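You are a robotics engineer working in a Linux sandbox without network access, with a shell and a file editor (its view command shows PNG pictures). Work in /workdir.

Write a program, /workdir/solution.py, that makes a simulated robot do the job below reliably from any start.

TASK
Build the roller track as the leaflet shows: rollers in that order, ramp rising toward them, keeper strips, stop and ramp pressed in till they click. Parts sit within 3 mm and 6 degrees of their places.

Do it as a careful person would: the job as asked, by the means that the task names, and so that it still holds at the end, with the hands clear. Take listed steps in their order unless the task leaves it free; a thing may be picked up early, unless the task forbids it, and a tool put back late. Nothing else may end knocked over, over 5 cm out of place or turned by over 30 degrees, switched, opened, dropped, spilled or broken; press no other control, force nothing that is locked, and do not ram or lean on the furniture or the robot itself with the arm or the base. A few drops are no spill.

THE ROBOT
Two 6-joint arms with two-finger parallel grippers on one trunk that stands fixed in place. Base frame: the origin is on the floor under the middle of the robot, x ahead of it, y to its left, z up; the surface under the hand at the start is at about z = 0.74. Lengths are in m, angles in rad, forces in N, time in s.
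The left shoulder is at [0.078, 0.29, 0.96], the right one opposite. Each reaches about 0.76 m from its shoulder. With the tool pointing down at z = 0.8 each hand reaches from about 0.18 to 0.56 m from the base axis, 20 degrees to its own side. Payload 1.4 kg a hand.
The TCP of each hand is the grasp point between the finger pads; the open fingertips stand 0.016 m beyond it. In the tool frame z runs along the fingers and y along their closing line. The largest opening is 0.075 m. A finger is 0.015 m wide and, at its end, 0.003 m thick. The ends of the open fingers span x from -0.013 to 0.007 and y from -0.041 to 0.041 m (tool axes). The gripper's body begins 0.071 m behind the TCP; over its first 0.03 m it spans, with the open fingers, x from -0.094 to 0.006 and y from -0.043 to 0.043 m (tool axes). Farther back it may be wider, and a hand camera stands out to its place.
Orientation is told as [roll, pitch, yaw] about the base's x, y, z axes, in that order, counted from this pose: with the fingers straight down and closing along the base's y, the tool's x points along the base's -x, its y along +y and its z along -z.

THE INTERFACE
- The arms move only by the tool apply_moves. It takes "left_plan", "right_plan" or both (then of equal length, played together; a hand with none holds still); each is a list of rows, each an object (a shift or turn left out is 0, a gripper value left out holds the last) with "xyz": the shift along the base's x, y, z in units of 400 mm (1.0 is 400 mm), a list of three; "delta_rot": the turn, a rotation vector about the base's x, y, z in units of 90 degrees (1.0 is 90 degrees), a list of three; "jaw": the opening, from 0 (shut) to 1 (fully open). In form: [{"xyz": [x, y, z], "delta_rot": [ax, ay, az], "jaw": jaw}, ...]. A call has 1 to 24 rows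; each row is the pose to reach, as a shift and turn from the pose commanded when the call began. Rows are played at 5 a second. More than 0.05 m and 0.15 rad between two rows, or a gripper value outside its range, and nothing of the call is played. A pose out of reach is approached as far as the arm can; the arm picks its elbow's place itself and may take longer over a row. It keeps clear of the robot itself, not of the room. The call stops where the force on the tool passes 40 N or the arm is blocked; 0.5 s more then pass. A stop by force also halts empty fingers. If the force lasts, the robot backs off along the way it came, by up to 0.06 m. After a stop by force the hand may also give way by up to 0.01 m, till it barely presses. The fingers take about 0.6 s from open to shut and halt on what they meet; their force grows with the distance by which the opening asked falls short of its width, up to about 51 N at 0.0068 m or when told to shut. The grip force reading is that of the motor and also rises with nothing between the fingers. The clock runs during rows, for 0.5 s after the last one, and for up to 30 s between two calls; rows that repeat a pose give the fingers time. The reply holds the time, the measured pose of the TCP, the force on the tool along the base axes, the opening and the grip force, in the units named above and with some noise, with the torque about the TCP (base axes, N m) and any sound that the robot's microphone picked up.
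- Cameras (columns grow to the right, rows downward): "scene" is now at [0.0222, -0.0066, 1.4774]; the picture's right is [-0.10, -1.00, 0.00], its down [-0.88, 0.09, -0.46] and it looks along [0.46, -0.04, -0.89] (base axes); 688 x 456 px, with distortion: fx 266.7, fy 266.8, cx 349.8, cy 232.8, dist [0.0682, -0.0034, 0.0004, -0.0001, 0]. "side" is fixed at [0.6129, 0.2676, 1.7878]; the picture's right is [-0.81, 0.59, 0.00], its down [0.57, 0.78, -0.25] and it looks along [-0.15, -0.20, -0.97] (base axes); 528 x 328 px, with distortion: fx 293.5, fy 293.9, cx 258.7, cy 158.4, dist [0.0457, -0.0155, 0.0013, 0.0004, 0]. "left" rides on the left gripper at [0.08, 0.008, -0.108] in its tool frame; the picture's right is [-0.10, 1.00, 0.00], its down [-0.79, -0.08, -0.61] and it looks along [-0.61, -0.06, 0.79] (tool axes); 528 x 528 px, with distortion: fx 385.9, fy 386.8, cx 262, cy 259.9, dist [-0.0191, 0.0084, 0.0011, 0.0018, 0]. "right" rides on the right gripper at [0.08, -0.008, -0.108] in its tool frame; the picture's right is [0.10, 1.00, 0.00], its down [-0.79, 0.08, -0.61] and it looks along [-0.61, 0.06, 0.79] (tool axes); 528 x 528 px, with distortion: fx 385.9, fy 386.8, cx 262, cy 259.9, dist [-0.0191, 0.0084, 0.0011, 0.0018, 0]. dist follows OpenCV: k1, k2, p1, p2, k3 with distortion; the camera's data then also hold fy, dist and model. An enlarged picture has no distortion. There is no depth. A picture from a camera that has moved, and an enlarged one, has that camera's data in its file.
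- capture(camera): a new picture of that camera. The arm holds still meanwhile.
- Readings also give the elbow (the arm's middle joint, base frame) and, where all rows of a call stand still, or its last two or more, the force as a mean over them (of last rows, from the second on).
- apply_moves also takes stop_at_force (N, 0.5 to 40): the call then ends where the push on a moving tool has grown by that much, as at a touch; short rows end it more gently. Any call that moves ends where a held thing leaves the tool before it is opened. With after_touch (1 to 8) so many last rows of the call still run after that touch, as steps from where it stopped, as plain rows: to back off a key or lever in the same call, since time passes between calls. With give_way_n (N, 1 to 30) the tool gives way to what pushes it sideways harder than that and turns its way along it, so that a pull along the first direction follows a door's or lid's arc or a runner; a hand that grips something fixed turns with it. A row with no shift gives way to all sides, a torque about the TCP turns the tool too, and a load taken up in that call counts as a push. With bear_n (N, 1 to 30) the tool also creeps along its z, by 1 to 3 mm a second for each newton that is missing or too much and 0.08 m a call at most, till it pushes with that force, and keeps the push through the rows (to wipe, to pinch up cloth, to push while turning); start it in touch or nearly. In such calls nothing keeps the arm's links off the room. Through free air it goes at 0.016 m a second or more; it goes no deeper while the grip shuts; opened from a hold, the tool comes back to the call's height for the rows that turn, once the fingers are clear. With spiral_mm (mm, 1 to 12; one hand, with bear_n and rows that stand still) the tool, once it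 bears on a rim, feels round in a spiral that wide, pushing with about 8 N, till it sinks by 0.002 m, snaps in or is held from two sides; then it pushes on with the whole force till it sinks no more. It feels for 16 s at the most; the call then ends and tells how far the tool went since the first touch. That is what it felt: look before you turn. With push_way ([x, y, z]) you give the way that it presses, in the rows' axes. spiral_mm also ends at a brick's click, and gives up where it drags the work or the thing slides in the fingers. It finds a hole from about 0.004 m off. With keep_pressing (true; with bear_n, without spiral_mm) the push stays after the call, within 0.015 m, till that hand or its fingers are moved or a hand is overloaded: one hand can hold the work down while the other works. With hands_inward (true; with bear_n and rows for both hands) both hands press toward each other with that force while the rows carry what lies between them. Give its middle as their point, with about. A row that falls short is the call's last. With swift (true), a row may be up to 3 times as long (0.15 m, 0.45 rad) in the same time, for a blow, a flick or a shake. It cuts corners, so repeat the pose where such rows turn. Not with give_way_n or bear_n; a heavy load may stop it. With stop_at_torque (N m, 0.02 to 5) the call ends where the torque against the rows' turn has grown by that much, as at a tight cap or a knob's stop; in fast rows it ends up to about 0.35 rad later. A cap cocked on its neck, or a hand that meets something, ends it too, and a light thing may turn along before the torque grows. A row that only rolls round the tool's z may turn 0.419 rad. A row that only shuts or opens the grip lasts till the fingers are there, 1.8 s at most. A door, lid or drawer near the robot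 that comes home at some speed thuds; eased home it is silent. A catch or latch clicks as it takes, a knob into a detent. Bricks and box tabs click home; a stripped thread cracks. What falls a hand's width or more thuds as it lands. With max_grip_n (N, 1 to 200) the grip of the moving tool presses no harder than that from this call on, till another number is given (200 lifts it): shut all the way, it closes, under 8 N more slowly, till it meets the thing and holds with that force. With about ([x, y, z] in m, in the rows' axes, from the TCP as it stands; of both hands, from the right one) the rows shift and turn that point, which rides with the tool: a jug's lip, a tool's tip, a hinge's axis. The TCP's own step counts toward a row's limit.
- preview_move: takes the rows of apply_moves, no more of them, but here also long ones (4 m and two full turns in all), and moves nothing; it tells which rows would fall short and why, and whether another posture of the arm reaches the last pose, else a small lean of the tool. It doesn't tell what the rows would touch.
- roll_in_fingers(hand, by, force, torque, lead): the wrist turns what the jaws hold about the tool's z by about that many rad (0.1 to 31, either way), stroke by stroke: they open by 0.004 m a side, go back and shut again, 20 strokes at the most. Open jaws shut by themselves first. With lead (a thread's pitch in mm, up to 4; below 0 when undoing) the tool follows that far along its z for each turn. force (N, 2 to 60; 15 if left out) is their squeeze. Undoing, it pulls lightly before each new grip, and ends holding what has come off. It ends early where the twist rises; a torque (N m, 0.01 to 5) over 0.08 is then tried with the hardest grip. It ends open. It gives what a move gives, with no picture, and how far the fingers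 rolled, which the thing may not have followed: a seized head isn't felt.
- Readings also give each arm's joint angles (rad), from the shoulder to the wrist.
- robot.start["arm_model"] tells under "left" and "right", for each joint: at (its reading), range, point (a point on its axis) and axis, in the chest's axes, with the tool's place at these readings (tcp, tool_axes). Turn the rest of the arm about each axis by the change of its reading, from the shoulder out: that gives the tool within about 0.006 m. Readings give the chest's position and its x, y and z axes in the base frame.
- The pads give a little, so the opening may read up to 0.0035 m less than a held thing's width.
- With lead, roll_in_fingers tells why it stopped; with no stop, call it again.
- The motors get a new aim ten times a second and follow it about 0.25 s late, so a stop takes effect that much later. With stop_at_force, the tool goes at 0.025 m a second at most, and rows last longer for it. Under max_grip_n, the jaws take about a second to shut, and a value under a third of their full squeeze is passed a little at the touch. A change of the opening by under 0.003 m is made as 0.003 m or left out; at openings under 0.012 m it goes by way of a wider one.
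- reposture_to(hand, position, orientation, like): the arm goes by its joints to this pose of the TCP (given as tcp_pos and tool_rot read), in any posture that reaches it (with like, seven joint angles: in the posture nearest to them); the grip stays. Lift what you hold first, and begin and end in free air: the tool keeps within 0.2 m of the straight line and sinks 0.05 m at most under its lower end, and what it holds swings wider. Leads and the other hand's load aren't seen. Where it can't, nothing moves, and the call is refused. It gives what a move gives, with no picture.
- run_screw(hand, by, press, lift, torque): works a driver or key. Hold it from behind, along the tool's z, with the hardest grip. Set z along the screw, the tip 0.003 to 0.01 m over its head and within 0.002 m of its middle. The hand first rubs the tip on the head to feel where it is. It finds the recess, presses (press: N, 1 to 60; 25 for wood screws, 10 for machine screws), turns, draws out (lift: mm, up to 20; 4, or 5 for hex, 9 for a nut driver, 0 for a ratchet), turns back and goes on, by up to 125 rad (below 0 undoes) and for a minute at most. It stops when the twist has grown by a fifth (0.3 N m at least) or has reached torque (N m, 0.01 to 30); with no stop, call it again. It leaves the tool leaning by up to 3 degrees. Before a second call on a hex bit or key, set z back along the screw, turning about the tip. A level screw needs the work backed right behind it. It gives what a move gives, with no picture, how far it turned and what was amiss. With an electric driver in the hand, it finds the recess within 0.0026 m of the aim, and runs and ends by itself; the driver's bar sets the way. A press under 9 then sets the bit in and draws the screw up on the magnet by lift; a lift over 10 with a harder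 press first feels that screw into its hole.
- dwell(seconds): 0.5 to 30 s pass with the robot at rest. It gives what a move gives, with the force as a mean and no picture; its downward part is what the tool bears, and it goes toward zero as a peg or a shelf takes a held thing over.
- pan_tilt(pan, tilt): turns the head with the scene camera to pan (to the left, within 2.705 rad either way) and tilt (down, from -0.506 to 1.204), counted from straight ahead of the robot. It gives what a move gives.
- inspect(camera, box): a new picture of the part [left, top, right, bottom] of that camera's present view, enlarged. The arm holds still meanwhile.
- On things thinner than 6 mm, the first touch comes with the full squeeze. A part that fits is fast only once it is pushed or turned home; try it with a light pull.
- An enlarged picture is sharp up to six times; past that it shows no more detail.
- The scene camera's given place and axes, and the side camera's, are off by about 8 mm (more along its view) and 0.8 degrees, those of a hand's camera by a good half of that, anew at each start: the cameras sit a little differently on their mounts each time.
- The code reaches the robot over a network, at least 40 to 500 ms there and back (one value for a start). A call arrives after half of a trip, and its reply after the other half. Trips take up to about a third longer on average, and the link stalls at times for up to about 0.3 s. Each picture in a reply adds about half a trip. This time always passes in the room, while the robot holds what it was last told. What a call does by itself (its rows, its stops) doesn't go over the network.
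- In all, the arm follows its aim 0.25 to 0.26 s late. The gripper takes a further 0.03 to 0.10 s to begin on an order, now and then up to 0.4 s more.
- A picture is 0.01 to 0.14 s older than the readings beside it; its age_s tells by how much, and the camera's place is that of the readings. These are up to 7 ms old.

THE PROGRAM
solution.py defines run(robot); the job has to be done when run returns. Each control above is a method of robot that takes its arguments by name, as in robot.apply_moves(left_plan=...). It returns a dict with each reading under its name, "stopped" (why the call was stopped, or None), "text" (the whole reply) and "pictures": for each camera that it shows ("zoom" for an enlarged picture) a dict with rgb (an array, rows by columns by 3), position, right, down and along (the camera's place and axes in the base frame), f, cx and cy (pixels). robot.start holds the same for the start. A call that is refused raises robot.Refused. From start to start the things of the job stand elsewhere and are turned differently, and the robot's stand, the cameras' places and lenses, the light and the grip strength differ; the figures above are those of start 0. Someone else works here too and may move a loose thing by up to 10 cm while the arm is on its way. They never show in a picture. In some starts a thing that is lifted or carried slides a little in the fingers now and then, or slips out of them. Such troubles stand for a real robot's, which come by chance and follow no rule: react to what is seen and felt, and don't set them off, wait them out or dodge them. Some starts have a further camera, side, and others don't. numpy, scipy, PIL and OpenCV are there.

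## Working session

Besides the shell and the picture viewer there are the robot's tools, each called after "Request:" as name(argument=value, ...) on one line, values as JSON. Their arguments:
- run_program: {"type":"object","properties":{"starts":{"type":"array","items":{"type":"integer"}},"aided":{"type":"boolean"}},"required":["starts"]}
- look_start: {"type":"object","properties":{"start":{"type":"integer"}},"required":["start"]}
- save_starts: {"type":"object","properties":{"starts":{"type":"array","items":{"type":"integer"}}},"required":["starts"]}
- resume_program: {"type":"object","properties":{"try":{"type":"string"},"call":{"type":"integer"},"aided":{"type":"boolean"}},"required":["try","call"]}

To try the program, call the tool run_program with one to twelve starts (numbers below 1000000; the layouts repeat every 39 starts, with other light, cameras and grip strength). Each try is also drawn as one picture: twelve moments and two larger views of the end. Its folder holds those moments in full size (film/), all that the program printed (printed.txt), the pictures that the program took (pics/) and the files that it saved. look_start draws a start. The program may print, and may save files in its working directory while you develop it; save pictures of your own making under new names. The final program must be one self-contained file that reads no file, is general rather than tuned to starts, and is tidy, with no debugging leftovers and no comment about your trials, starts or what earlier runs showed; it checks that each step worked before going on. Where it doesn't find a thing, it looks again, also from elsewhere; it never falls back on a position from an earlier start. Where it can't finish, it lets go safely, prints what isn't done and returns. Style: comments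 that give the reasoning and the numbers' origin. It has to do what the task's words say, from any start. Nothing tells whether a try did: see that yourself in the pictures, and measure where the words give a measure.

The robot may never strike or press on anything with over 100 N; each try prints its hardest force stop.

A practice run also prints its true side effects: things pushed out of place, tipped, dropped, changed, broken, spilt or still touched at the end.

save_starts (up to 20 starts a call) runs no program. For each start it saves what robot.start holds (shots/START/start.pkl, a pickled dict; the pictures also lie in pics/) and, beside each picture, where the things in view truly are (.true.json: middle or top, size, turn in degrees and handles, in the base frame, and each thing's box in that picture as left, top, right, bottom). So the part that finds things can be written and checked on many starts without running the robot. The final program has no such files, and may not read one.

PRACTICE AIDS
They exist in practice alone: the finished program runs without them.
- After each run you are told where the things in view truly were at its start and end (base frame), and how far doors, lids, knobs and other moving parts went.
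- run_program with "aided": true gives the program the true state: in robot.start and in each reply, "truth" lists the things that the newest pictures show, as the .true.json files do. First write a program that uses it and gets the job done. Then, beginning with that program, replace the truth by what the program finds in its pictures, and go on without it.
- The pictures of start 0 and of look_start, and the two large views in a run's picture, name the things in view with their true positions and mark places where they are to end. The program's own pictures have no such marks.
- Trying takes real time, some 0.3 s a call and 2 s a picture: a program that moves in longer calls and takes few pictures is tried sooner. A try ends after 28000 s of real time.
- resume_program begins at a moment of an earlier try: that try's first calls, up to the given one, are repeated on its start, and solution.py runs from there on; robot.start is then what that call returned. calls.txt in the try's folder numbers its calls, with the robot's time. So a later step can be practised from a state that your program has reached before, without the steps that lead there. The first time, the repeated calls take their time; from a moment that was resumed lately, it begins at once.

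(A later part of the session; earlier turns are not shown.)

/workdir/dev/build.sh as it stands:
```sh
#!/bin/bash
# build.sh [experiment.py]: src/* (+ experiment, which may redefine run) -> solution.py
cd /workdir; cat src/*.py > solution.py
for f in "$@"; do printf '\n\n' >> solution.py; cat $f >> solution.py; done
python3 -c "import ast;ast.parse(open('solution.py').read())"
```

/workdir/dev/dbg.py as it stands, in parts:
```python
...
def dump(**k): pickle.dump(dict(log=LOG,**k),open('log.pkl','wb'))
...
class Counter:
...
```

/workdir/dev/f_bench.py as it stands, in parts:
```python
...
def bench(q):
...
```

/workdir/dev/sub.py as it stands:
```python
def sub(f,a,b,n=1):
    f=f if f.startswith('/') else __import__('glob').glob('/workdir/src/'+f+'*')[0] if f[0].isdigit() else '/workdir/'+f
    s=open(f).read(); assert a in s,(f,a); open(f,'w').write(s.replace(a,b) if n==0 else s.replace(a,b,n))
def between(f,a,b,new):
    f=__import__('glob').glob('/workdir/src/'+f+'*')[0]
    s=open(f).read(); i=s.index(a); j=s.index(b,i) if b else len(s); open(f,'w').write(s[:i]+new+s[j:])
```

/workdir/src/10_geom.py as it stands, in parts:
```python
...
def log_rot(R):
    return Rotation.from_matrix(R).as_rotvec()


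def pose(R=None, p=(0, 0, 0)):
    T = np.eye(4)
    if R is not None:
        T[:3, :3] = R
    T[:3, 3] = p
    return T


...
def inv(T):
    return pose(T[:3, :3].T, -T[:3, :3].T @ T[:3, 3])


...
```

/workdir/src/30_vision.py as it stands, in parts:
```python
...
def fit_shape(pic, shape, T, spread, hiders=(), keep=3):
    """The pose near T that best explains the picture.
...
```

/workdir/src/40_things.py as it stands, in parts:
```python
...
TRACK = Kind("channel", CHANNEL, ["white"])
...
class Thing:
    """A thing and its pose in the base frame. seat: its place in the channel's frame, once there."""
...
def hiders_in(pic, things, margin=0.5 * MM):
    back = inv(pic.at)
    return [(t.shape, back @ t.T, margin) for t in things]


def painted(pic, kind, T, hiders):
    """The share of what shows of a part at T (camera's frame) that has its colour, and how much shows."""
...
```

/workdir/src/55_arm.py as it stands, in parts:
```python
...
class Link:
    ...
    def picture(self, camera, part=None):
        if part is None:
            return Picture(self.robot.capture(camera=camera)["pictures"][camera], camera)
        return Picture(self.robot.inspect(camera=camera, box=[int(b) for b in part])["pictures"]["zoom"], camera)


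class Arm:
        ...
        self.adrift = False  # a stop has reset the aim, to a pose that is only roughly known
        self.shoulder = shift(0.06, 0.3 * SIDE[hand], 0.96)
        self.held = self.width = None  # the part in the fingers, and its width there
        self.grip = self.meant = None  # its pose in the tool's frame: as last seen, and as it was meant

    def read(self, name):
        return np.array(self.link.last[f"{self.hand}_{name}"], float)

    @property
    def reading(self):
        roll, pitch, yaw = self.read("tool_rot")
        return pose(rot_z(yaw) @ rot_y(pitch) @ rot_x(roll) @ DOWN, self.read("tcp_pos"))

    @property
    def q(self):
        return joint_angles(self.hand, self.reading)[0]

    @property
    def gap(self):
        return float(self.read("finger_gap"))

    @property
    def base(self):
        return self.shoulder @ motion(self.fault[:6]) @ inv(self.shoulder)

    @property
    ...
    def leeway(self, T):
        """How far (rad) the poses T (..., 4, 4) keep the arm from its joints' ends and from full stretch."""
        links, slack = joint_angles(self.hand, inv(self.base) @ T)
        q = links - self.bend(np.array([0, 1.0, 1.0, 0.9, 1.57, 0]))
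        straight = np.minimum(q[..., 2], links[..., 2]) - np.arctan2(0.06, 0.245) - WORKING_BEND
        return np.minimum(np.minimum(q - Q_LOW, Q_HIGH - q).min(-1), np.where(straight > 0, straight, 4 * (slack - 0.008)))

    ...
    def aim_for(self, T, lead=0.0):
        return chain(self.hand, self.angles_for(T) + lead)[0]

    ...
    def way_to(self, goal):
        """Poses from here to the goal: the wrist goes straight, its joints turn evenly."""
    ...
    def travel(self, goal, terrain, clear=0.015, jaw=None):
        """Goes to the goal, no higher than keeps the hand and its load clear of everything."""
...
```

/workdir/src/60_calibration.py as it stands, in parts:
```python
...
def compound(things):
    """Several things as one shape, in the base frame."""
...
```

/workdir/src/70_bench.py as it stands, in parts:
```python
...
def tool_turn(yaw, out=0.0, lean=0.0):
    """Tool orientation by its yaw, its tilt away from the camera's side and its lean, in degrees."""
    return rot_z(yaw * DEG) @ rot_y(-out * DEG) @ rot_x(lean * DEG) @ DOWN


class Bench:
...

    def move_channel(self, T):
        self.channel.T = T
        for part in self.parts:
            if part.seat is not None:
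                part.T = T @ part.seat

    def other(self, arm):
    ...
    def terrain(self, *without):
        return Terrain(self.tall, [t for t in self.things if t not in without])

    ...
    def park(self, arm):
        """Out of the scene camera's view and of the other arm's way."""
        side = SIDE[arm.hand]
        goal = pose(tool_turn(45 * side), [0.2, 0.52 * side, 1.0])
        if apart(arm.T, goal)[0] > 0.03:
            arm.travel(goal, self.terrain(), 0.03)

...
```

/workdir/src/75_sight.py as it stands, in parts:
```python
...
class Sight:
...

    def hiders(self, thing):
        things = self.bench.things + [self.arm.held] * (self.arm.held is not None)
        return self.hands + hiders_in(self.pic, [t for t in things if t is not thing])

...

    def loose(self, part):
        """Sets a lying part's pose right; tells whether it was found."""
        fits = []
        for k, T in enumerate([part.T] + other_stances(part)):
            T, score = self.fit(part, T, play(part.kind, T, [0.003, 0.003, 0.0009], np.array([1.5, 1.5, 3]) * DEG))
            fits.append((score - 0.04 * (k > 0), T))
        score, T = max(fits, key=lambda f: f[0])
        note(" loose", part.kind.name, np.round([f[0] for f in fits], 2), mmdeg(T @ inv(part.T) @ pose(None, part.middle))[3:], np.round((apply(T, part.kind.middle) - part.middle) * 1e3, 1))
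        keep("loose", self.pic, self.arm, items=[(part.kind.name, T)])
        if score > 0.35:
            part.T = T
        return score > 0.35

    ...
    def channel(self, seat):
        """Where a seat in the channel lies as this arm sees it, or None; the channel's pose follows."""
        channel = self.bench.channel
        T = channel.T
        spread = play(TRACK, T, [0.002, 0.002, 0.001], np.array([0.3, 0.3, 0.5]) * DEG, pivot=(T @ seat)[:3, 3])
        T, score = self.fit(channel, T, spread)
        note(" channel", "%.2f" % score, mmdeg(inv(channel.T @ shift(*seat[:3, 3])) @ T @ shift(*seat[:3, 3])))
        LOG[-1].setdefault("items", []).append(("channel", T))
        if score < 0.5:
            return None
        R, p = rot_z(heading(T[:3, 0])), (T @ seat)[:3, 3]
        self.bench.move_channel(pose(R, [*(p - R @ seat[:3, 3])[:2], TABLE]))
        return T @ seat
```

Request:
resume_program(try="018_start0", call=463, aided=true)

```text
start 0: the program ran to its end; ended at 1160 s after 46 calls; force stops 0; side effects: rt keeper4 is still touched; picture: runs/025_start0/film.png
truly, at the start (base frame, m): track channel middle [0.367, 0.03, 0.756], turned -92.0 degrees; plain roller middle [0.306, 0.335, 0.763], turned 0.0 degrees; brake roller middle [0.372, -0.335, 0.763], turned 0.0 degrees; plain roller middle [0.437, 0.335, 0.763], turned 0.0 degrees; plain roller middle [0.504, 0.335, 0.763], turned 0.0 degrees; brake roller middle [0.503, -0.335, 0.763], turned 0.0 degrees; plain roller middle [0.437, -0.335, 0.763], turned 0.0 degrees; plain roller middle [0.305, -0.335, 0.763], turned 0.0 degrees; entry roller middle [0.371, 0.335, 0.763], turned 0.0 degrees; keeper strip middle [0.635, 0.174, 0.745], turned 91.0 degrees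; keeper strip middle [0.486, 0.136, 0.763], turned 73.0 degrees; keeper strip middle [0.49, -0.135, 0.763], turned -90.0 degrees; keeper strip middle [0.603, -0.068, 0.745], turned 101.0 degrees; carton stop middle [0.251, -0.124, 0.751], turned -154.0 degrees; entry ramp middle [0.257, 0.185, 0.755], turned -75.0 degrees
truly, at the end (base frame, m): track channel middle [0.367, 0.03, 0.756], turned -92.0 degrees; plain roller middle [0.373, 0.212, 0.765], turned -91.0 degrees; brake roller middle [0.372, 0.16, 0.765], turned 88.0 degrees; plain roller middle [0.37, 0.108, 0.765], turned -92.0 degrees; plain roller middle [0.368, 0.056, 0.765], turned -92.0 degrees; brake roller middle [0.366, 0.004, 0.765], turned 88.0 degrees; plain roller middle [0.365, -0.048, 0.765], turned 88.0 degrees; plain roller middle [0.363, -0.1, 0.765], turned 88.0 degrees; entry roller middle [0.361, -0.152, 0.765], turned -92.0 degrees; keeper strip middle [0.635, 0.174, 0.745], turned 91.0 degrees; keeper strip middle [0.343, 0.135, 0.762], turned 88.0 degrees; keeper strip middle [0.336, -0.073, 0.762], turned -92.0 degrees; keeper strip middle [0.4, 0.133, 0.806], turned 88.0 degrees; carton stop middle [0.251, -0.124, 0.751], turned -154.0 degrees; entry ramp middle [0.257, 0.185, 0.755], turned -75.0 degrees; leaflet middle [0.795, 0.235, 0.873], turned -89.0 degrees
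failed
time 1158.7 197.74141430854797
```

```bash
cd /workdir; cut -c1-220 runs/025_start0/notes.txt | tail -70
```

```text
pick keeper strip right cost 9.9 w38 tip[-40   2  19] dir[ 0.   -0.99  0.13] lean0
  settle right 0 [0.4 0.3 0.6] 0.10
 loose keeper strip [0.82 0.47] [ 0.  -1.1 -0.1] [ 0.3 -0.3 -1.9]
   #0 loose call 471
  settle right 3 [ 0.7  0.3 -0.1] 0.23
 down [-0.8 -0.3  1.3] [-0.5 -1.   5.7]
 gap 36.7 of 38.0 force 50
 held 0.72 gap 36.7 [-0.5 -0.1  0.9  0.5  0.1  0.4]
   #1 held call 480
next air cost 7.0 [ 0.326 -0.012  0.847] w13 tip[ 0  0 30] dir[ 0.  0. -1.] lean0
  settle right 0 [-0.3  0.5  2.9] 0.49
 held 0.89 gap 36.7 [-2.1  0.2  1.8  0.1  0.7 -0.1]
   #2 held call 485
  settle left 0 [ 1.3 -0.6  2.3] 0.72
 held 0.89 gap 36.7 [-0.4 -0.   0.2 -0.2  0.1 -0. ]
   #3 held call 491
 offered 0.86 [-2.7  1.4 -0.2 -0.1 -0.8  0.8]
   #4 offered call 492
  settle left 1 [-0.   0.2  0.1] 0.12
 in [-0.5 -0.3  0.4]
 gap 11.9 of 13.2 force 51
 held 0.77 gap 11.9 [ 0.   0.1 -0.6  0.1  0.7  0. ]
   #5 held call 502
next goal cost 0.9 [0.401 0.137 0.748] 
  settle left 1 [ 0.7  0.5 -1. ] 0.07
 held 0.80 gap 11.9 [-0.  -0.1 -0.2  0.   0.2  0.1]
   #6 held call 509
 channel 0.39 [ 0.  -0.6  0.4 -0.1  0.   0.1]
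Traceback (most recent call last):
  File "solution.py", line 2185, in run
    while p.seat is None: h.move(p,[S for S in seats if all(u.seat is None or norm((u.seat-S)[:3,3])>.01 for u in b.parts)])
                          ~~~~~~^^^^^^^^^^^^^^^^^^^^^^^^^^^^^^^^^^^^^^^^^^^^^^^^^^^^^^^^^^^^^^^^^^^^^^^^^^^^^^^^^^^^^^^^^^^^
  File "solution.py", line 2128, in move
    self.insert(arm, seat)
    ~~~~~~~~~~~^^^^^^^^^^^
  File "solution.py", line 2060, in insert
    goal, lift = self.line_up(arm, self.bench.channel.T @ aim, aim)
                 ~~~~~~~~~~~~^^^^^^^^^^^^^^^^^^^^^^^^^^^^^^^^^^^^^^
  File "solution.py", line 2025, in line_up
    raise Trouble("the channel is not where it was")
<run_path>.Trouble: the channel is not where it was
```

```bash
cd /workdir; cat dev/show.py; python3 dev/show.py runs/025_start0 6 1 1056
```

```text
# show.py start|dir [tags/indices] [cols] [size]: kept pictures with their 'items' overlaid
exec(open('/workdir/dev/lib.py').read())
d=sys.argv[1] if '/' in sys.argv[1] else lastrun(sys.argv[1]); D=pickle.load(open(d+'/log.pkl','rb')); L=D['log']
if len(sys.argv)==2: print(' '.join(f"{i}:{l['tag']}" for i,l in enumerate(L))); sys.exit()
idx=[]
for a in sys.argv[2].split(','):
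    if ':' in a: x,y=a.split(':'); idx+=list(range(len(L)))[int(x or 0):int(y) if y else None]
    elif a.lstrip('-').isdigit(): idx.append(int(a)%len(L))
    else: idx+=[i for i,l in enumerate(L) if l['tag'].startswith(a)]
ims=[]; size=int(sys.argv[4]) if len(sys.argv)>4 else 528
for i in idx:
    l=L[i]; p=unkeep(l); items=[(KINDS[n].shape,inv(p.at)@T) for n,T in l.get('items',[])]
    hid=[]
    if l.get('mount') is not None: g=make_gripper(l['gap']); del g.planes[-1]; hid=[(g,inv(l['mount']),0)]
    ims.append(overlay(p,items,hid,scale=size/p.size[0],gam=.75,step=6))
mont(ims,int(sys.argv[3]) if len(sys.argv)>3 else 3,'/tmp/m.png',None,[f"{i} {L[i]['tag']}" for i in idx])
```

View /tmp/m.png

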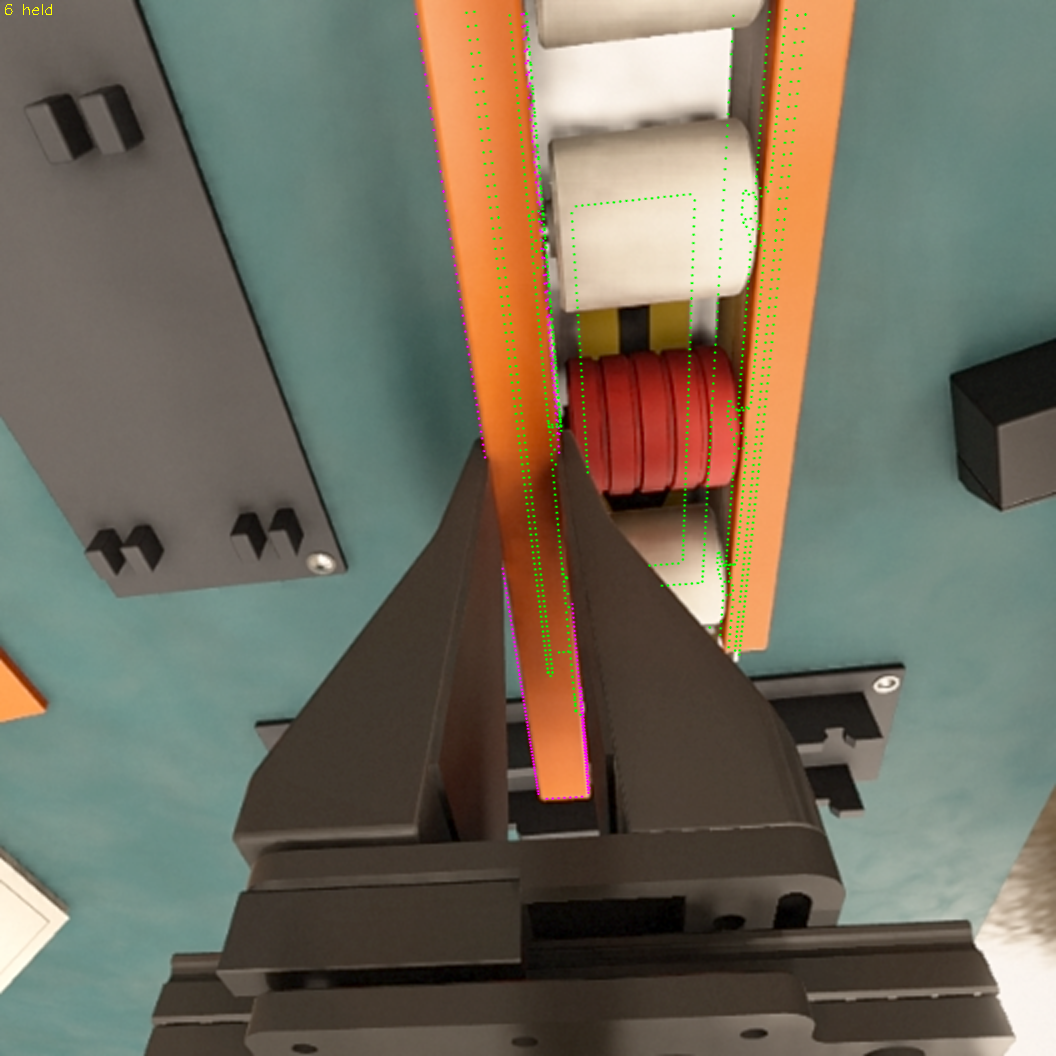

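```bash
cd /workdir; cat > /tmp/e.py <<'E'
exec(open('/workdir/dev/sub.py').read())
sub('70','''    def move_channel(self, T):''','''    @property
    def seated(self):
        return [p for p in self.parts if p.seat is not None]

    @property
    def assembly(self):
        """The channel's shape with the parts that sit in it; they hide most of its own edges."""
        return compound([Thing(TRACK, np.eye(4))] + [Thing(p.kind, p.seat) for p in self.seated])

    def move_channel(self, T):''')
sub('70','''        for part in self.parts:
            if part.seat is not None:
                part.T = T @ part.seat
''','''        for part in self.seated:
            part.T = T @ part.seat
''')
between('75','    def hiders(self, thing):','    def loose(self, part):','''    def hiders(self, *without):
        things = self.bench.things + [self.arm.held] * (self.arm.held is not None)
        return self.hands + hiders_in(self.pic, [t for t in things if t not in without])

    def fit(self, part, T, spread):
        """The part's pose near T, and how well that explains the picture."""
        hiders = self.hiders(part)
        fit = fit_shape(self.pic, part.shape, inv(self.pic.at) @ T, spread, hiders)
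        # From near by the edges tell more than the colour, which the hand's shadow changes.
        score = fit.share * (0.3 + 0.7 * painted(self.pic, part.kind, fit.T, hiders)[0]) - 0.002 * fit.strain
        return self.pic.at @ fit.T, score * min(1.0, fit.seen / 150)

''')
sub('75','''        T, score = self.fit(channel, T, spread)
''','''        fit = fit_shape(self.pic, self.bench.assembly, inv(self.pic.at) @ T, spread, self.hiders(channel, *self.bench.seated))
        T, score = self.pic.at @ fit.T, fit.share - 0.002 * fit.strain
''')
E
cat dev/sub.py; python3 /tmp/e.py; sed -n 25,50p src/75*; dev/build.sh dev/dbg.py dev/x_6.py
```

```text
def sub(f,a,b,n=1):
    f=f if f.startswith('/') else __import__('glob').glob('/workdir/src/'+f+'*')[0] if f[0].isdigit() else '/workdir/'+f
    s=open(f).read(); assert a in s,(f,a); open(f,'w').write(s.replace(a,b) if n==0 else s.replace(a,b,n))
def between(f,a,b,new):
    f=__import__('glob').glob('/workdir/src/'+f+'*')[0]
    s=open(f).read(); i=s.index(a); j=s.index(b,i) if b else len(s); open(f,'w').write(s[:i]+new+s[j:])
    def __init__(self, bench, arm):
        self.bench, self.arm, self.pic = bench, arm, arm.look()
        self.tool = arm.T
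        other = bench.other(arm)
        self.hands = [own_hand(arm), (make_gripper(other.gap), inv(self.pic.at) @ other.T, 3 * MM)]

    def hiders(self, *without):
        things = self.bench.things + [self.arm.held] * (self.arm.held is not None)
        return self.hands + hiders_in(self.pic, [t for t in things if t not in without])

    def fit(self, part, T, spread):
        """The part's pose near T, and how well that explains the picture."""
        hiders = self.hiders(part)
        fit = fit_shape(self.pic, part.shape, inv(self.pic.at) @ T, spread, hiders)
        # From near by the edges tell more than the colour, which the hand's shadow changes.
        score = fit.share * (0.3 + 0.7 * painted(self.pic, part.kind, fit.T, hiders)[0]) - 0.002 * fit.strain
        return self.pic.at @ fit.T, score * min(1.0, fit.seen / 150)

    def loose(self, part):
        """Sets a lying part's pose right; tells whether it was found."""
        fits = []
        for k, T in enumerate([part.T] + other_stances(part)):
            T, score = self.fit(part, T, play(part.kind, T, [0.003, 0.003, 0.0009], np.array([1.5, 1.5, 3]) * DEG))
            fits.append((score - 0.04 * (k > 0), T))
        score, T = max(fits, key=lambda f: f[0])
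        note(" loose", part.kind.name, np.round([f[0] for f in fits], 2), mmdeg(T @ inv(part.T) @ pose(None, part.middle))[3:], np.round((apply(T, part.kind.middle) - part.middle) * 1e3, 1))
```

Request:
resume_program(try="018_start0", call=463, aided=true)

```text
start 0: the program ran to its end; ended at 1470 s after 179 calls; force stops 0; side effects: none; picture: runs/026_start0/film.png
truly, at the start (base frame, m): track channel middle [0.367, 0.03, 0.756], turned -92.0 degrees; plain roller middle [0.306, 0.335, 0.763], turned 0.0 degrees; brake roller middle [0.372, -0.335, 0.763], turned 0.0 degrees; plain roller middle [0.437, 0.335, 0.763], turned 0.0 degrees; plain roller middle [0.504, 0.335, 0.763], turned 0.0 degrees; brake roller middle [0.503, -0.335, 0.763], turned 0.0 degrees; plain roller middle [0.437, -0.335, 0.763], turned 0.0 degrees; plain roller middle [0.305, -0.335, 0.763], turned 0.0 degrees; entry roller middle [0.371, 0.335, 0.763], turned 0.0 degrees; keeper strip middle [0.635, 0.174, 0.745], turned 91.0 degrees; keeper strip middle [0.486, 0.136, 0.763], turned 73.0 degrees; keeper strip middle [0.49, -0.135, 0.763], turned -90.0 degrees; keeper strip middle [0.603, -0.068, 0.745], turned 101.0 degrees; carton stop middle [0.251, -0.124, 0.751], turned -154.0 degrees; entry ramp middle [0.257, 0.185, 0.755], turned -75.0 degrees
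truly, at the end (base frame, m): track channel middle [0.368, 0.03, 0.756], turned -92.0 degrees; plain roller middle [0.373, 0.212, 0.765], turned -91.0 degrees; brake roller middle [0.372, 0.16, 0.765], turned 88.0 degrees; plain roller middle [0.37, 0.108, 0.765], turned -92.0 degrees; plain roller middle [0.368, 0.056, 0.765], turned -92.0 degrees; brake roller middle [0.366, 0.004, 0.765], turned 88.0 degrees; plain roller middle [0.365, -0.048, 0.765], turned 88.0 degrees; plain roller middle [0.363, -0.1, 0.765], turned 88.0 degrees; entry roller middle [0.361, -0.151, 0.765], turned -92.0 degrees; keeper strip middle [0.392, -0.075, 0.762], turned -92.0 degrees; keeper strip middle [0.343, 0.135, 0.762], turned 88.0 degrees; keeper strip middle [0.336, -0.073, 0.762], turned -92.0 degrees; keeper strip middle [0.399, 0.133, 0.762], turned 88.0 degrees; carton stop middle [0.251, -0.124, 0.751], turned -154.0 degrees; entry ramp middle [0.36, -0.192, 0.764], turned -92.0 degrees
failed
time 1469.8 376.6457359790802
```

```bash
cd /workdir; cut -c1-200 runs/026_start0/notes.txt | grep -v '^   #' | sed -n '20,400p' | grep -v 'settle\|   press' | tail -90
```

```text
 held 0.84 gap 11.9 [-0.  -0.1 -0.3  0.   0.1  0. ]
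 channel 0.72 [ 0.1 -0.4  0.4 -0.2 -0.3  0. ]
   sink 18 [-0.9 -0.2 19.5] [ 0.8 -0.3  0.3]
   sink 11 [-0.6 -0.2 10.8] [0.1 0.2 0.4]
   sink 4 [-0.7 -0.3  4.7] [-0.4  0.5  1.1]
   sink 0 [-0.9 -0.7  0.6] [ 0.4 -0.8  0.3]
inserted 0
 loose keeper strip [0.9  0.35] [-0.6 -2.4 -0. ] [0.3 3.1 1.2]
seated off [ 2.9 -1.   1.3 -2.4  0.6 -0. ]
TRUTH [([0.399, 0.133, 0.763], 88.0, 0)] [([0.367, 0.03, 0.756], -92.0, 0)] [0.401  0.1366 0.762 ]
press keeper strip left [[   0.4 1000.     0.1    0. ]
 [1000.  1000.  1000.  1000. ]]
   >> 524 apply_moves heard: snap
SNAP True [([0.399, 0.133, 0.762], 88.0, 0)] [([0.368, 0.03, 0.756], -92.0, 0)]
pick keeper strip left cost 8.6 w38 tip[40  0 19] dir[ 0.   -1.    0.07] lean0
 loose keeper strip [0.84 0.52] [-0.2 -0.3 -0.2] [ 1.1  2.  -3.5]
 down [ 0.4 -0.2  1.1] [-0.3  0.2  4.9]
 gap 36.7 of 38.0 force 50
 held 0.87 gap 36.7 [-1.5  0.1  2.1 -0.1  0.2 -0.1]
next air cost 6.9 [0.326 0.012 0.847] w13 tip[ 0  0 30] dir[ 0.  0. -1.] lean0
 held 0.93 gap 36.7 [-0.1 -0.1  0.1  0.4  0.   0.1]
 held 0.92 gap 36.7 [-0.2 -0.   0.1  0.   0.  -0. ]
 offered 0.88 [-2.3 -1.8 -0.1  0.  -1.8  0. ]
 in [0.1 0.5 0.5]
 gap 11.9 of 13.2 force 50
 held 0.68 gap 11.9 [ 0.  -0.1 -0.1 -0.   0.   0.1]
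next goal cost 0.5 [ 0.395 -0.069  0.748] 
 held 0.80 gap 11.9 [ 0.  -0.1  0.2  0.1  0.7  0. ]
 channel 0.87 [-1.8  0.5  0.7 -0.   0.1 -0. ]
   sink 18 [ 0.3 -0.2 17.5] [-0.8 -0.6  1. ]
   sink 11 [-1.  -0.3 11.3] [-0.6 -0.7  0.9]
   sink 4 [-0.6  0.1  5.2] [ 0.  -0.6  2.8]
   sink 0 [-0.7  0.1  4.8] [ 0.9 -0.9  3.4]
inserted 0
 loose keeper strip [0.79 0.32] [-0.5  2.3  0.1] [-1.5  2.9  1.9]
seated off [-2.7 -2.3  1.9 -2.2 -0.6  0.1]
TRUTH [([0.392, -0.075, 0.763], -92.0, 0)] [([0.368, 0.03, 0.756], -92.0, 0)] [ 0.396  -0.0676  0.762 ]
press keeper strip right [[1000.  1000.  1000.  1000. ]
 [1000.     0.     0.1 1000. ]]
   >> 577 apply_moves heard: snap
SNAP True [([0.392, -0.075, 0.762], -92.0, 0)] [([0.368, 0.03, 0.756], -92.0, 0)]
CHECKPOINT strips4 call 580 t 1316.3
pick ramp left cost 7.8 w43 tip[-6  0 10] dir[-1.  0. -0.] lean0
 loose ramp [0.86 0.54 0.49 0.45 0.55 0.37 0.5  0.52 0.5  0.71 0.56 0.56 0.57 0.56 0.3  0.62 0.37 0.45] [-0.8 -0.5 -0.5] [ 0.6 -1.4  0. ]
 down [ 0.6  0.  -0.3] [-0.6 -0.3  0.6]
 gap 42.5 of 43.2 force 51
 held 0.75 gap 42.5 [ 0.7 -0.1 -0.2  0.1 -0.2 -0.3]
next air cost 7.4 [0.326 0.013 0.846] w29 tip[ 0  0 21] dir[ 0.  0. -1.] lean0
 held 0.75 gap 42.5 [ 0.   0.1 -0.2 -0.  -1.1  0.1]
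 held 0.77 gap 42.5 [ 0.3 -0.1 -0.6 -0.1 -2.3  0. ]
 offered 0.83 [-2.   1.2 -0.2 -3.1 -0.6  0.6]
 in [-0.3  0.7 -0.5]
 gap 28.4 of 29.2 force 51
 held 0.68 gap 28.4 [ 0.2 -0.2 -1.3 -0.   2.6  0.1]
next goal cost 0.9 [ 0.365 -0.186  0.753] 
 held 0.79 gap 28.4 [ 0.   0.2 -0.   0.3 -0.1 -0.1]
 channel 0.72 [ 0.8  0.5 -0.1  0.2  0.2  0.4]
   sink 13 [-0.5 -0.  13.2] [ 0.5 -0.1  0.3]
   sink 6 [-0.3  0.   7.8] [ 0.5 -1.2  0.4]
   sink 0 [-0.1  0.4  2.7] [-0.1 -2.   3.7]
inserted 0
 loose ramp [0.83 0.42 0.68 0.5  0.63 0.61 0.69 0.56 0.55 0.55 0.3  0.7 ] [ 1.5 -0.9 -0.2] [1.4 0.  1.2]
seated off [-0.6  1.7  1.2  0.8  1.5 -0.2]
TRUTH [([0.36, -0.192, 0.765], -92.0, 0)] [([0.368, 0.03, 0.756], -92.0, 0)] [ 0.3652 -0.1865  0.7635]
press ramp right [[1000.  1000.  1000.  1000. ]
 [   0.1    0.     0.  1000. ]]
   >> 637 apply_moves heard: snap
SNAP True [([0.36, -0.192, 0.764], -92.0, 0)] [([0.368, 0.03, 0.756], -92.0, 0)]
pick stop left cost 6.7 w50 tip[ 6  0 46] dir[ 0.87 -0.   -0.5 ] lean0
   >> 642 apply_moves left hand out of reach, approached as far as the arm can: row 10 (row 10: the arm would meet the robot's body; short by 0.012 m and 0.07 rad) | stopped in row 10 (left hand): the
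Traceback (most recent call last):
  File "solution.py", line 2199, in run
    while p.seat is None: h.move(p,[S])
                          ~~~~~~^^^^^^^
  File "solution.py", line 2122, in move
    arm = self.pick(plan)
  File "solution.py", line 1971, in pick
    arm.travel(moved(hover, RUN_UP * UP), bench.terrain(), jaw=FULL_GAP)
    ~~~~~~~~~~^^^^^^^^^^^^^^^^^^^^^^^^^^^^^^^^^^^^^^^^^^^^^^^^^^^^^^^^^^
  File "solution.py", line 1293, in travel
    self.play(aims[2:], jaw)
    ~~~~~~~~~^^^^^^^^^^^^^^^
  File "solution.py", line 1251, in play
    raise Trouble(reply["stopped"])
<run_path>.Trouble: stopped in row 10 (left hand): the arm was blocked (arm near the robot's body); the commanded pose is now the measured one
```

View /workdir/runs/026_start0/film.png

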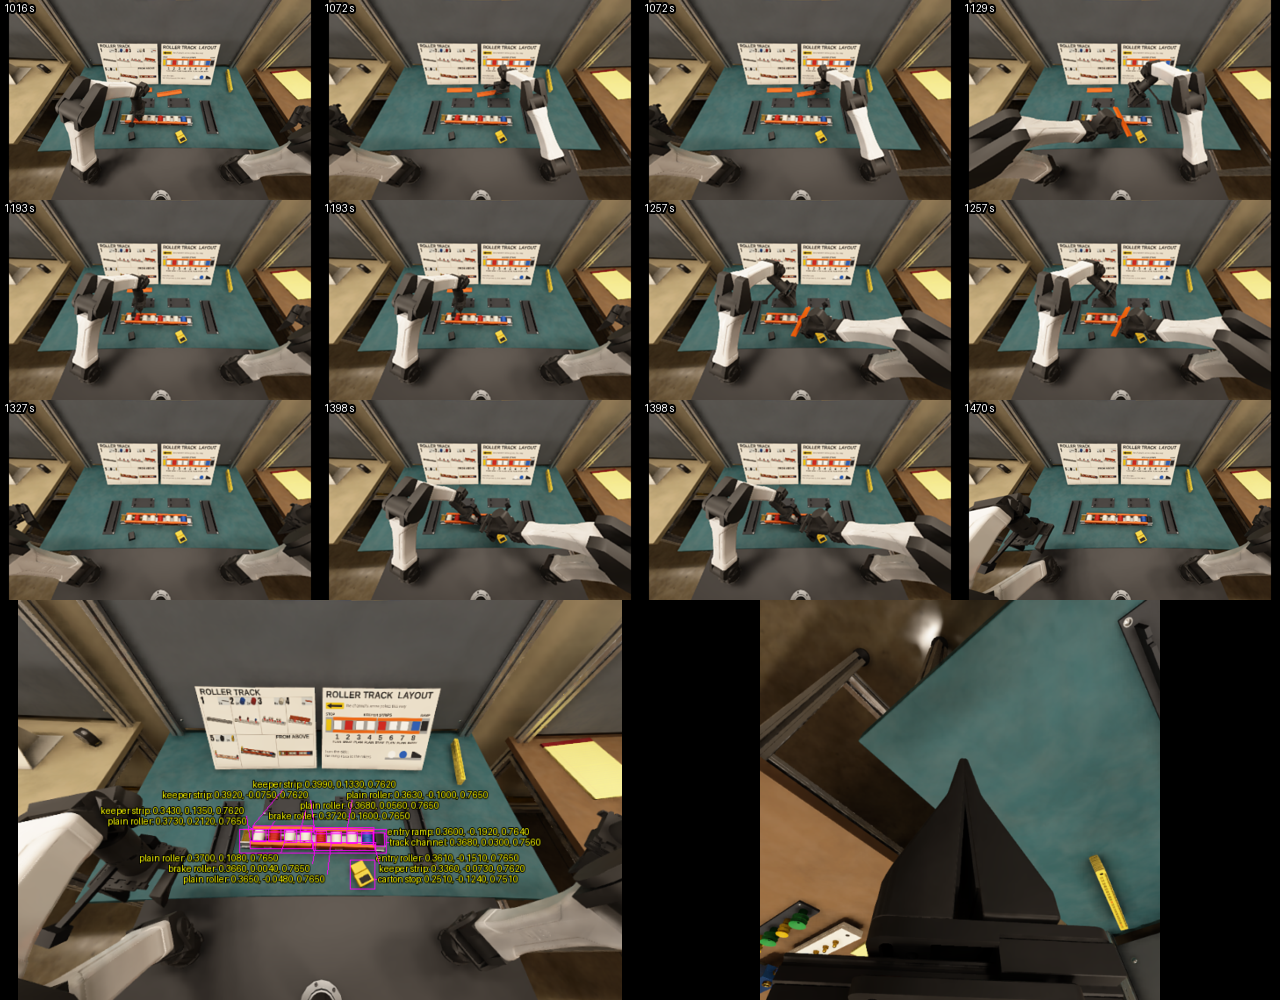

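```bash
cd /workdir; grep '>> 642' runs/026_start0/notes.txt; tail -3 runs/026_start0/calls.txt | cut -c1-400; ls runs/026_start0/ runs/026_start0/film; grep -n "preview" -r dev/*.py | head; cat dev/layouts.py
```

```text
   >> 642 apply_moves left hand out of reach, approached as far as the arm can: row 10 (row 10: the arm would meet the robot's body; short by 0.012 m and 0.07 rad) | stopped in row 10 (left hand): the arm was blocked (arm near the robot's body); the commanded pose is now the measured one
640 1465.4 s apply_moves
641 1466.9 s apply_moves
642 1469.8 s apply_moves
runs/026_start0/:
calls.txt
cp_strips4.pkl
film
film.png
log.pkl
notes.txt
pics
printed.txt
solution.py

runs/026_start0/film:
00_1016s.png
01_1072s.png
02_1072s.png
03_1129s.png
04_1193s.png
05_1193s.png
06_1257s.png
07_1257s.png
08_1327s.png
09_1398s.png
10_1398s.png
11_1470s.png
exec(open('/workdir/dev/lib.py').read())
def things(s):
    T=[]
    for c in ('side','scene','left','right'):
        for t in json.load(open(f'/workdir/shots/{s}/pics/000_{c}.true.json'))['things']:
            if not any(u['name']==t['name'] and norm(np.subtract(u['centre'],t['centre']))<.004 for u in T): T.append(t)
    return T
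if __name__=='__main__':
  ims=[];K=300
  for s in range(39):
    im=np.full((190,312,3),255,np.uint8); px=lambda x,y:(int(156-(y+.05)*K),int(190-(x-.17)*K))
    T=things(s); R=[t['centre'] for t in T if 'roller' in t['name']]; x0=min(r[0] for r in R)-.305; y0=(max(r[1] for r in R)+min(r[1] for r in R))/2
    for k in(1,-1):
        for r,c in((.534,(150,220,150)),(.69,(220,220,150))): cv2.circle(im,px(.06,.3*k),int(r*K),c,1)
        cv2.rectangle(im,px(x0+.472,y0+k*.135-.085),px(x0+.558,y0+k*.135+.085),(200,200,200),-1)
    for t in T:
        c=np.array(t['centre']); a=t['yaw']*DEG; n=t['name']; sx,sy,sz=t['size']; col=(0,0,0)
        if 'strip' in n: col=(255,120,0) if t['tilt']>20 else (255,0,0); sy=.038 if t['tilt']>20 else .013
        if 'stop' in n: col=(200,200,0); sx=.07
        if 'ramp' in n: sx=.041
        if 'channel' in n: col=(0,0,255)
        if 'roller' in n: col=(120,120,120)
        P=[px(*(c[:2]+rot_z(a)[:2,:2]@[i*sx/2,j*sy/2])) for i,j in((1,1),(1,-1),(-1,-1),(-1,1))]; cv2.polylines(im,[np.array(P)],True,col,1,cv2.LINE_AA)
        if 'strip' in n and t['tilt']>20: cv2.putText(im,'%d/%d'%(t['tilt'],round(c[2]*1e3-740)),px(c[0],c[1]+.05),0,.3,(0,0,0),1)
        if 'channel' in n: cv2.circle(im,px(*(c[:2]+rot_z(a)[:2,:2]@[-.225,0])),3,(200,200,0),-1)
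    cv2.putText(im,str(s),(2,14),0,.5,(0,0,0),1); cv2.rectangle(im,(0,0),(311,189),(0,0,0)); ims.append(im)
  mont(ims,5,'/tmp/m.png')
```

```bash
cd /workdir
cat > dev/x_8.py <<'E'
def run(robot):
    b=Bench(robot); rng=np.random.default_rng(1); out=[]
    b.park(b.arms[1]); a=b.arms[0]
    for home in (pose(tool_turn(0),[.32,.2,.95]),pose(tool_turn(60),[.25,.5,.95]),pose(tool_turn(-90),[.3,.05,.9])):
        a.travel(home,b.terrain()); n=0
        while n<130:
            G=pose(tool_turn(rng.uniform(-180,180),rng.uniform(-50,50),rng.uniform(-50,50)),[rng.uniform(.1,.36),rng.uniform(-.2,.6),rng.uniform(.76,1.05)])
            if a.leeway(G)<.05: continue
            way=a.way_to(G)
            if a.leeway(np.array(way)).min()<.03: continue
            way=[way[i] for i in np.unique(np.linspace(1,len(way)-1,24).round().astype(int))]
            aims=[a.aim_for(T) for T in way]
            plan=[{"xyz":list((T-a.aim)[:3,3]/.4),"delta_rot":list(log_rot(T[:3,:3]@a.aim[:3,:3].T)/(np.pi/2))} for T in aims]
            try: r=robot.preview_move(left_plan=plan)['text']
            except robot.Refused as e: r='REF '+str(e)
            out.append((aims,r)); n+=1
    pickle.dump(out,open('prev.pkl','wb'))
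E
dev/build.sh dev/dbg.py dev/x_8.py
```

```text
(no output)
```

Request:
run_program(starts=[0], aided=true)

```text
start 0: the program ran to its end; ended at 195 s after 400 calls; force stops 0; side effects: none; picture: runs/027_start0/film.png
truly, at the start (base frame, m): track channel middle [0.367, 0.03, 0.756], turned -92.0 degrees; plain roller middle [0.306, 0.335, 0.763], turned 0.0 degrees; brake roller middle [0.372, -0.335, 0.763], turned 0.0 degrees; plain roller middle [0.437, 0.335, 0.763], turned 0.0 degrees; plain roller middle [0.504, 0.335, 0.763], turned 0.0 degrees; brake roller middle [0.503, -0.335, 0.763], turned 0.0 degrees; plain roller middle [0.437, -0.335, 0.763], turned 0.0 degrees; plain roller middle [0.305, -0.335, 0.763], turned 0.0 degrees; entry roller middle [0.371, 0.335, 0.763], turned 0.0 degrees; keeper strip middle [0.635, 0.174, 0.745], turned 91.0 degrees; keeper strip middle [0.486, 0.136, 0.763], turned 73.0 degrees; keeper strip middle [0.49, -0.135, 0.763], turned -90.0 degrees; keeper strip middle [0.603, -0.068, 0.745], turned 101.0 degrees; carton stop middle [0.251, -0.124, 0.751], turned -154.0 degrees; entry ramp middle [0.257, 0.185, 0.755], turned -75.0 degrees
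truly, at the end (base frame, m): track channel middle [0.367, 0.03, 0.756], turned -92.0 degrees; plain roller middle [0.306, 0.335, 0.763], turned 0.0 degrees; brake roller middle [0.372, -0.335, 0.763], turned 0.0 degrees; plain roller middle [0.437, 0.335, 0.763], turned 0.0 degrees; plain roller middle [0.504, 0.335, 0.763], turned 0.0 degrees; brake roller middle [0.503, -0.335, 0.763], turned 0.0 degrees; plain roller middle [0.437, -0.335, 0.763], turned 0.0 degrees; plain roller middle [0.305, -0.335, 0.763], turned 0.0 degrees; entry roller middle [0.371, 0.335, 0.763], turned 0.0 degrees; keeper strip middle [0.635, 0.174, 0.745], turned 91.0 degrees; keeper strip middle [0.486, 0.136, 0.763], turned 73.0 degrees; keeper strip middle [0.49, -0.135, 0.763], turned -90.0 degrees; keeper strip middle [0.603, -0.068, 0.745], turned 101.0 degrees; carton stop middle [0.251, -0.124, 0.751], turned -154.0 degrees; entry ramp middle [0.257, 0.185, 0.755], turned -75.0 degrees
```

```bash
cd /workdir; cat > /tmp/a.py <<'E'
import pickle,re,collections
O=pickle.load(open('/workdir/runs/027_start0/prev.pkl','rb'))
C=collections.Counter(re.sub(r'[-\d.]+','#',t)[:230] for _,t in O)
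for k,v in C.most_common(14): print(v,k.replace('\n',' | '))
for _,t in O:
    if 'body' in t: print(t[:600]); break
E
python3 /tmp/a.py
```

```text
253 every row is in reach
15 left hand would fall short: row #, #, #, #, #, # (row #: the arm would meet the robot's body; short by # m and # rad; no clear posture reaches the last pose from here)
6 left hand would fall short: row #, #, #, # (row #: the arm would meet the robot's body; short by # m and # rad; no clear posture reaches the last pose from here)
6 left hand would fall short: row #, #, # (row #: the arm would meet the robot's body; short by # m and # rad; no clear posture reaches the last pose from here; it does with the tool turned by [#, #, #] rad about the base axes)
6 left hand would fall short: row #, #, #, #, #, # (row #: joint # at its end (# is at the shoulder); short by # m and # rad; another posture of the arm reaches the last pose)
5 left hand would fall short: row #, #, #, #, #, # (row #: the arm would meet the robot's body; short by # m and # rad; no clear posture reaches the last pose from here; it does with the tool turned by [#, #, #] rad about the base a
5 left hand would fall short: row #, # (row #: the arm would meet the robot's body; short by # m and # rad; no clear posture reaches the last pose from here)
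5 left hand would fall short: row #, #, # (row #: the arm would meet the robot's body; short by # m and # rad; no clear posture reaches the last pose from here)
5 left hand would fall short: row #, #, #, #, #, #, #, #, # (row #: the arm would meet the robot's body; short by # m and # rad; no clear posture reaches the last pose from here)
5 left hand would fall short: row #, #, #, # (row #: the arm would meet the robot's body; short by # m and # rad; no clear posture reaches the last pose from here; it does with the tool turned by [#, #, #] rad about the base axes)
5 left hand would fall short: row #, #, #, #, #, #, #, #, #, #, #, #, #, #, # (row #: the arm would meet the robot's body; short by # m and # rad; another posture of the arm reaches the last pose)
5 left hand would fall short: row # (row #: the arm would meet the robot's body; short by # m and # rad; another posture of the arm reaches the last pose)
4 left hand would fall short: row #, #, #, #, # (row #: the arm would meet the robot's body; short by # m and # rad; no clear posture reaches the last pose from here)
4 left hand would fall short: row # (row #: the arm would meet the robot's body; short by # m and # rad; no clear posture reaches the last pose from here; it does with the tool turned by [#, #, #] rad about the base axes)
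left hand would fall short: row 14, 15, 16, 17, 18, 19, 20, 21, 22 (row 14: the arm would meet the robot's body; short by 0.012 m and 0.087 rad; another posture of the arm reaches the last pose)
```

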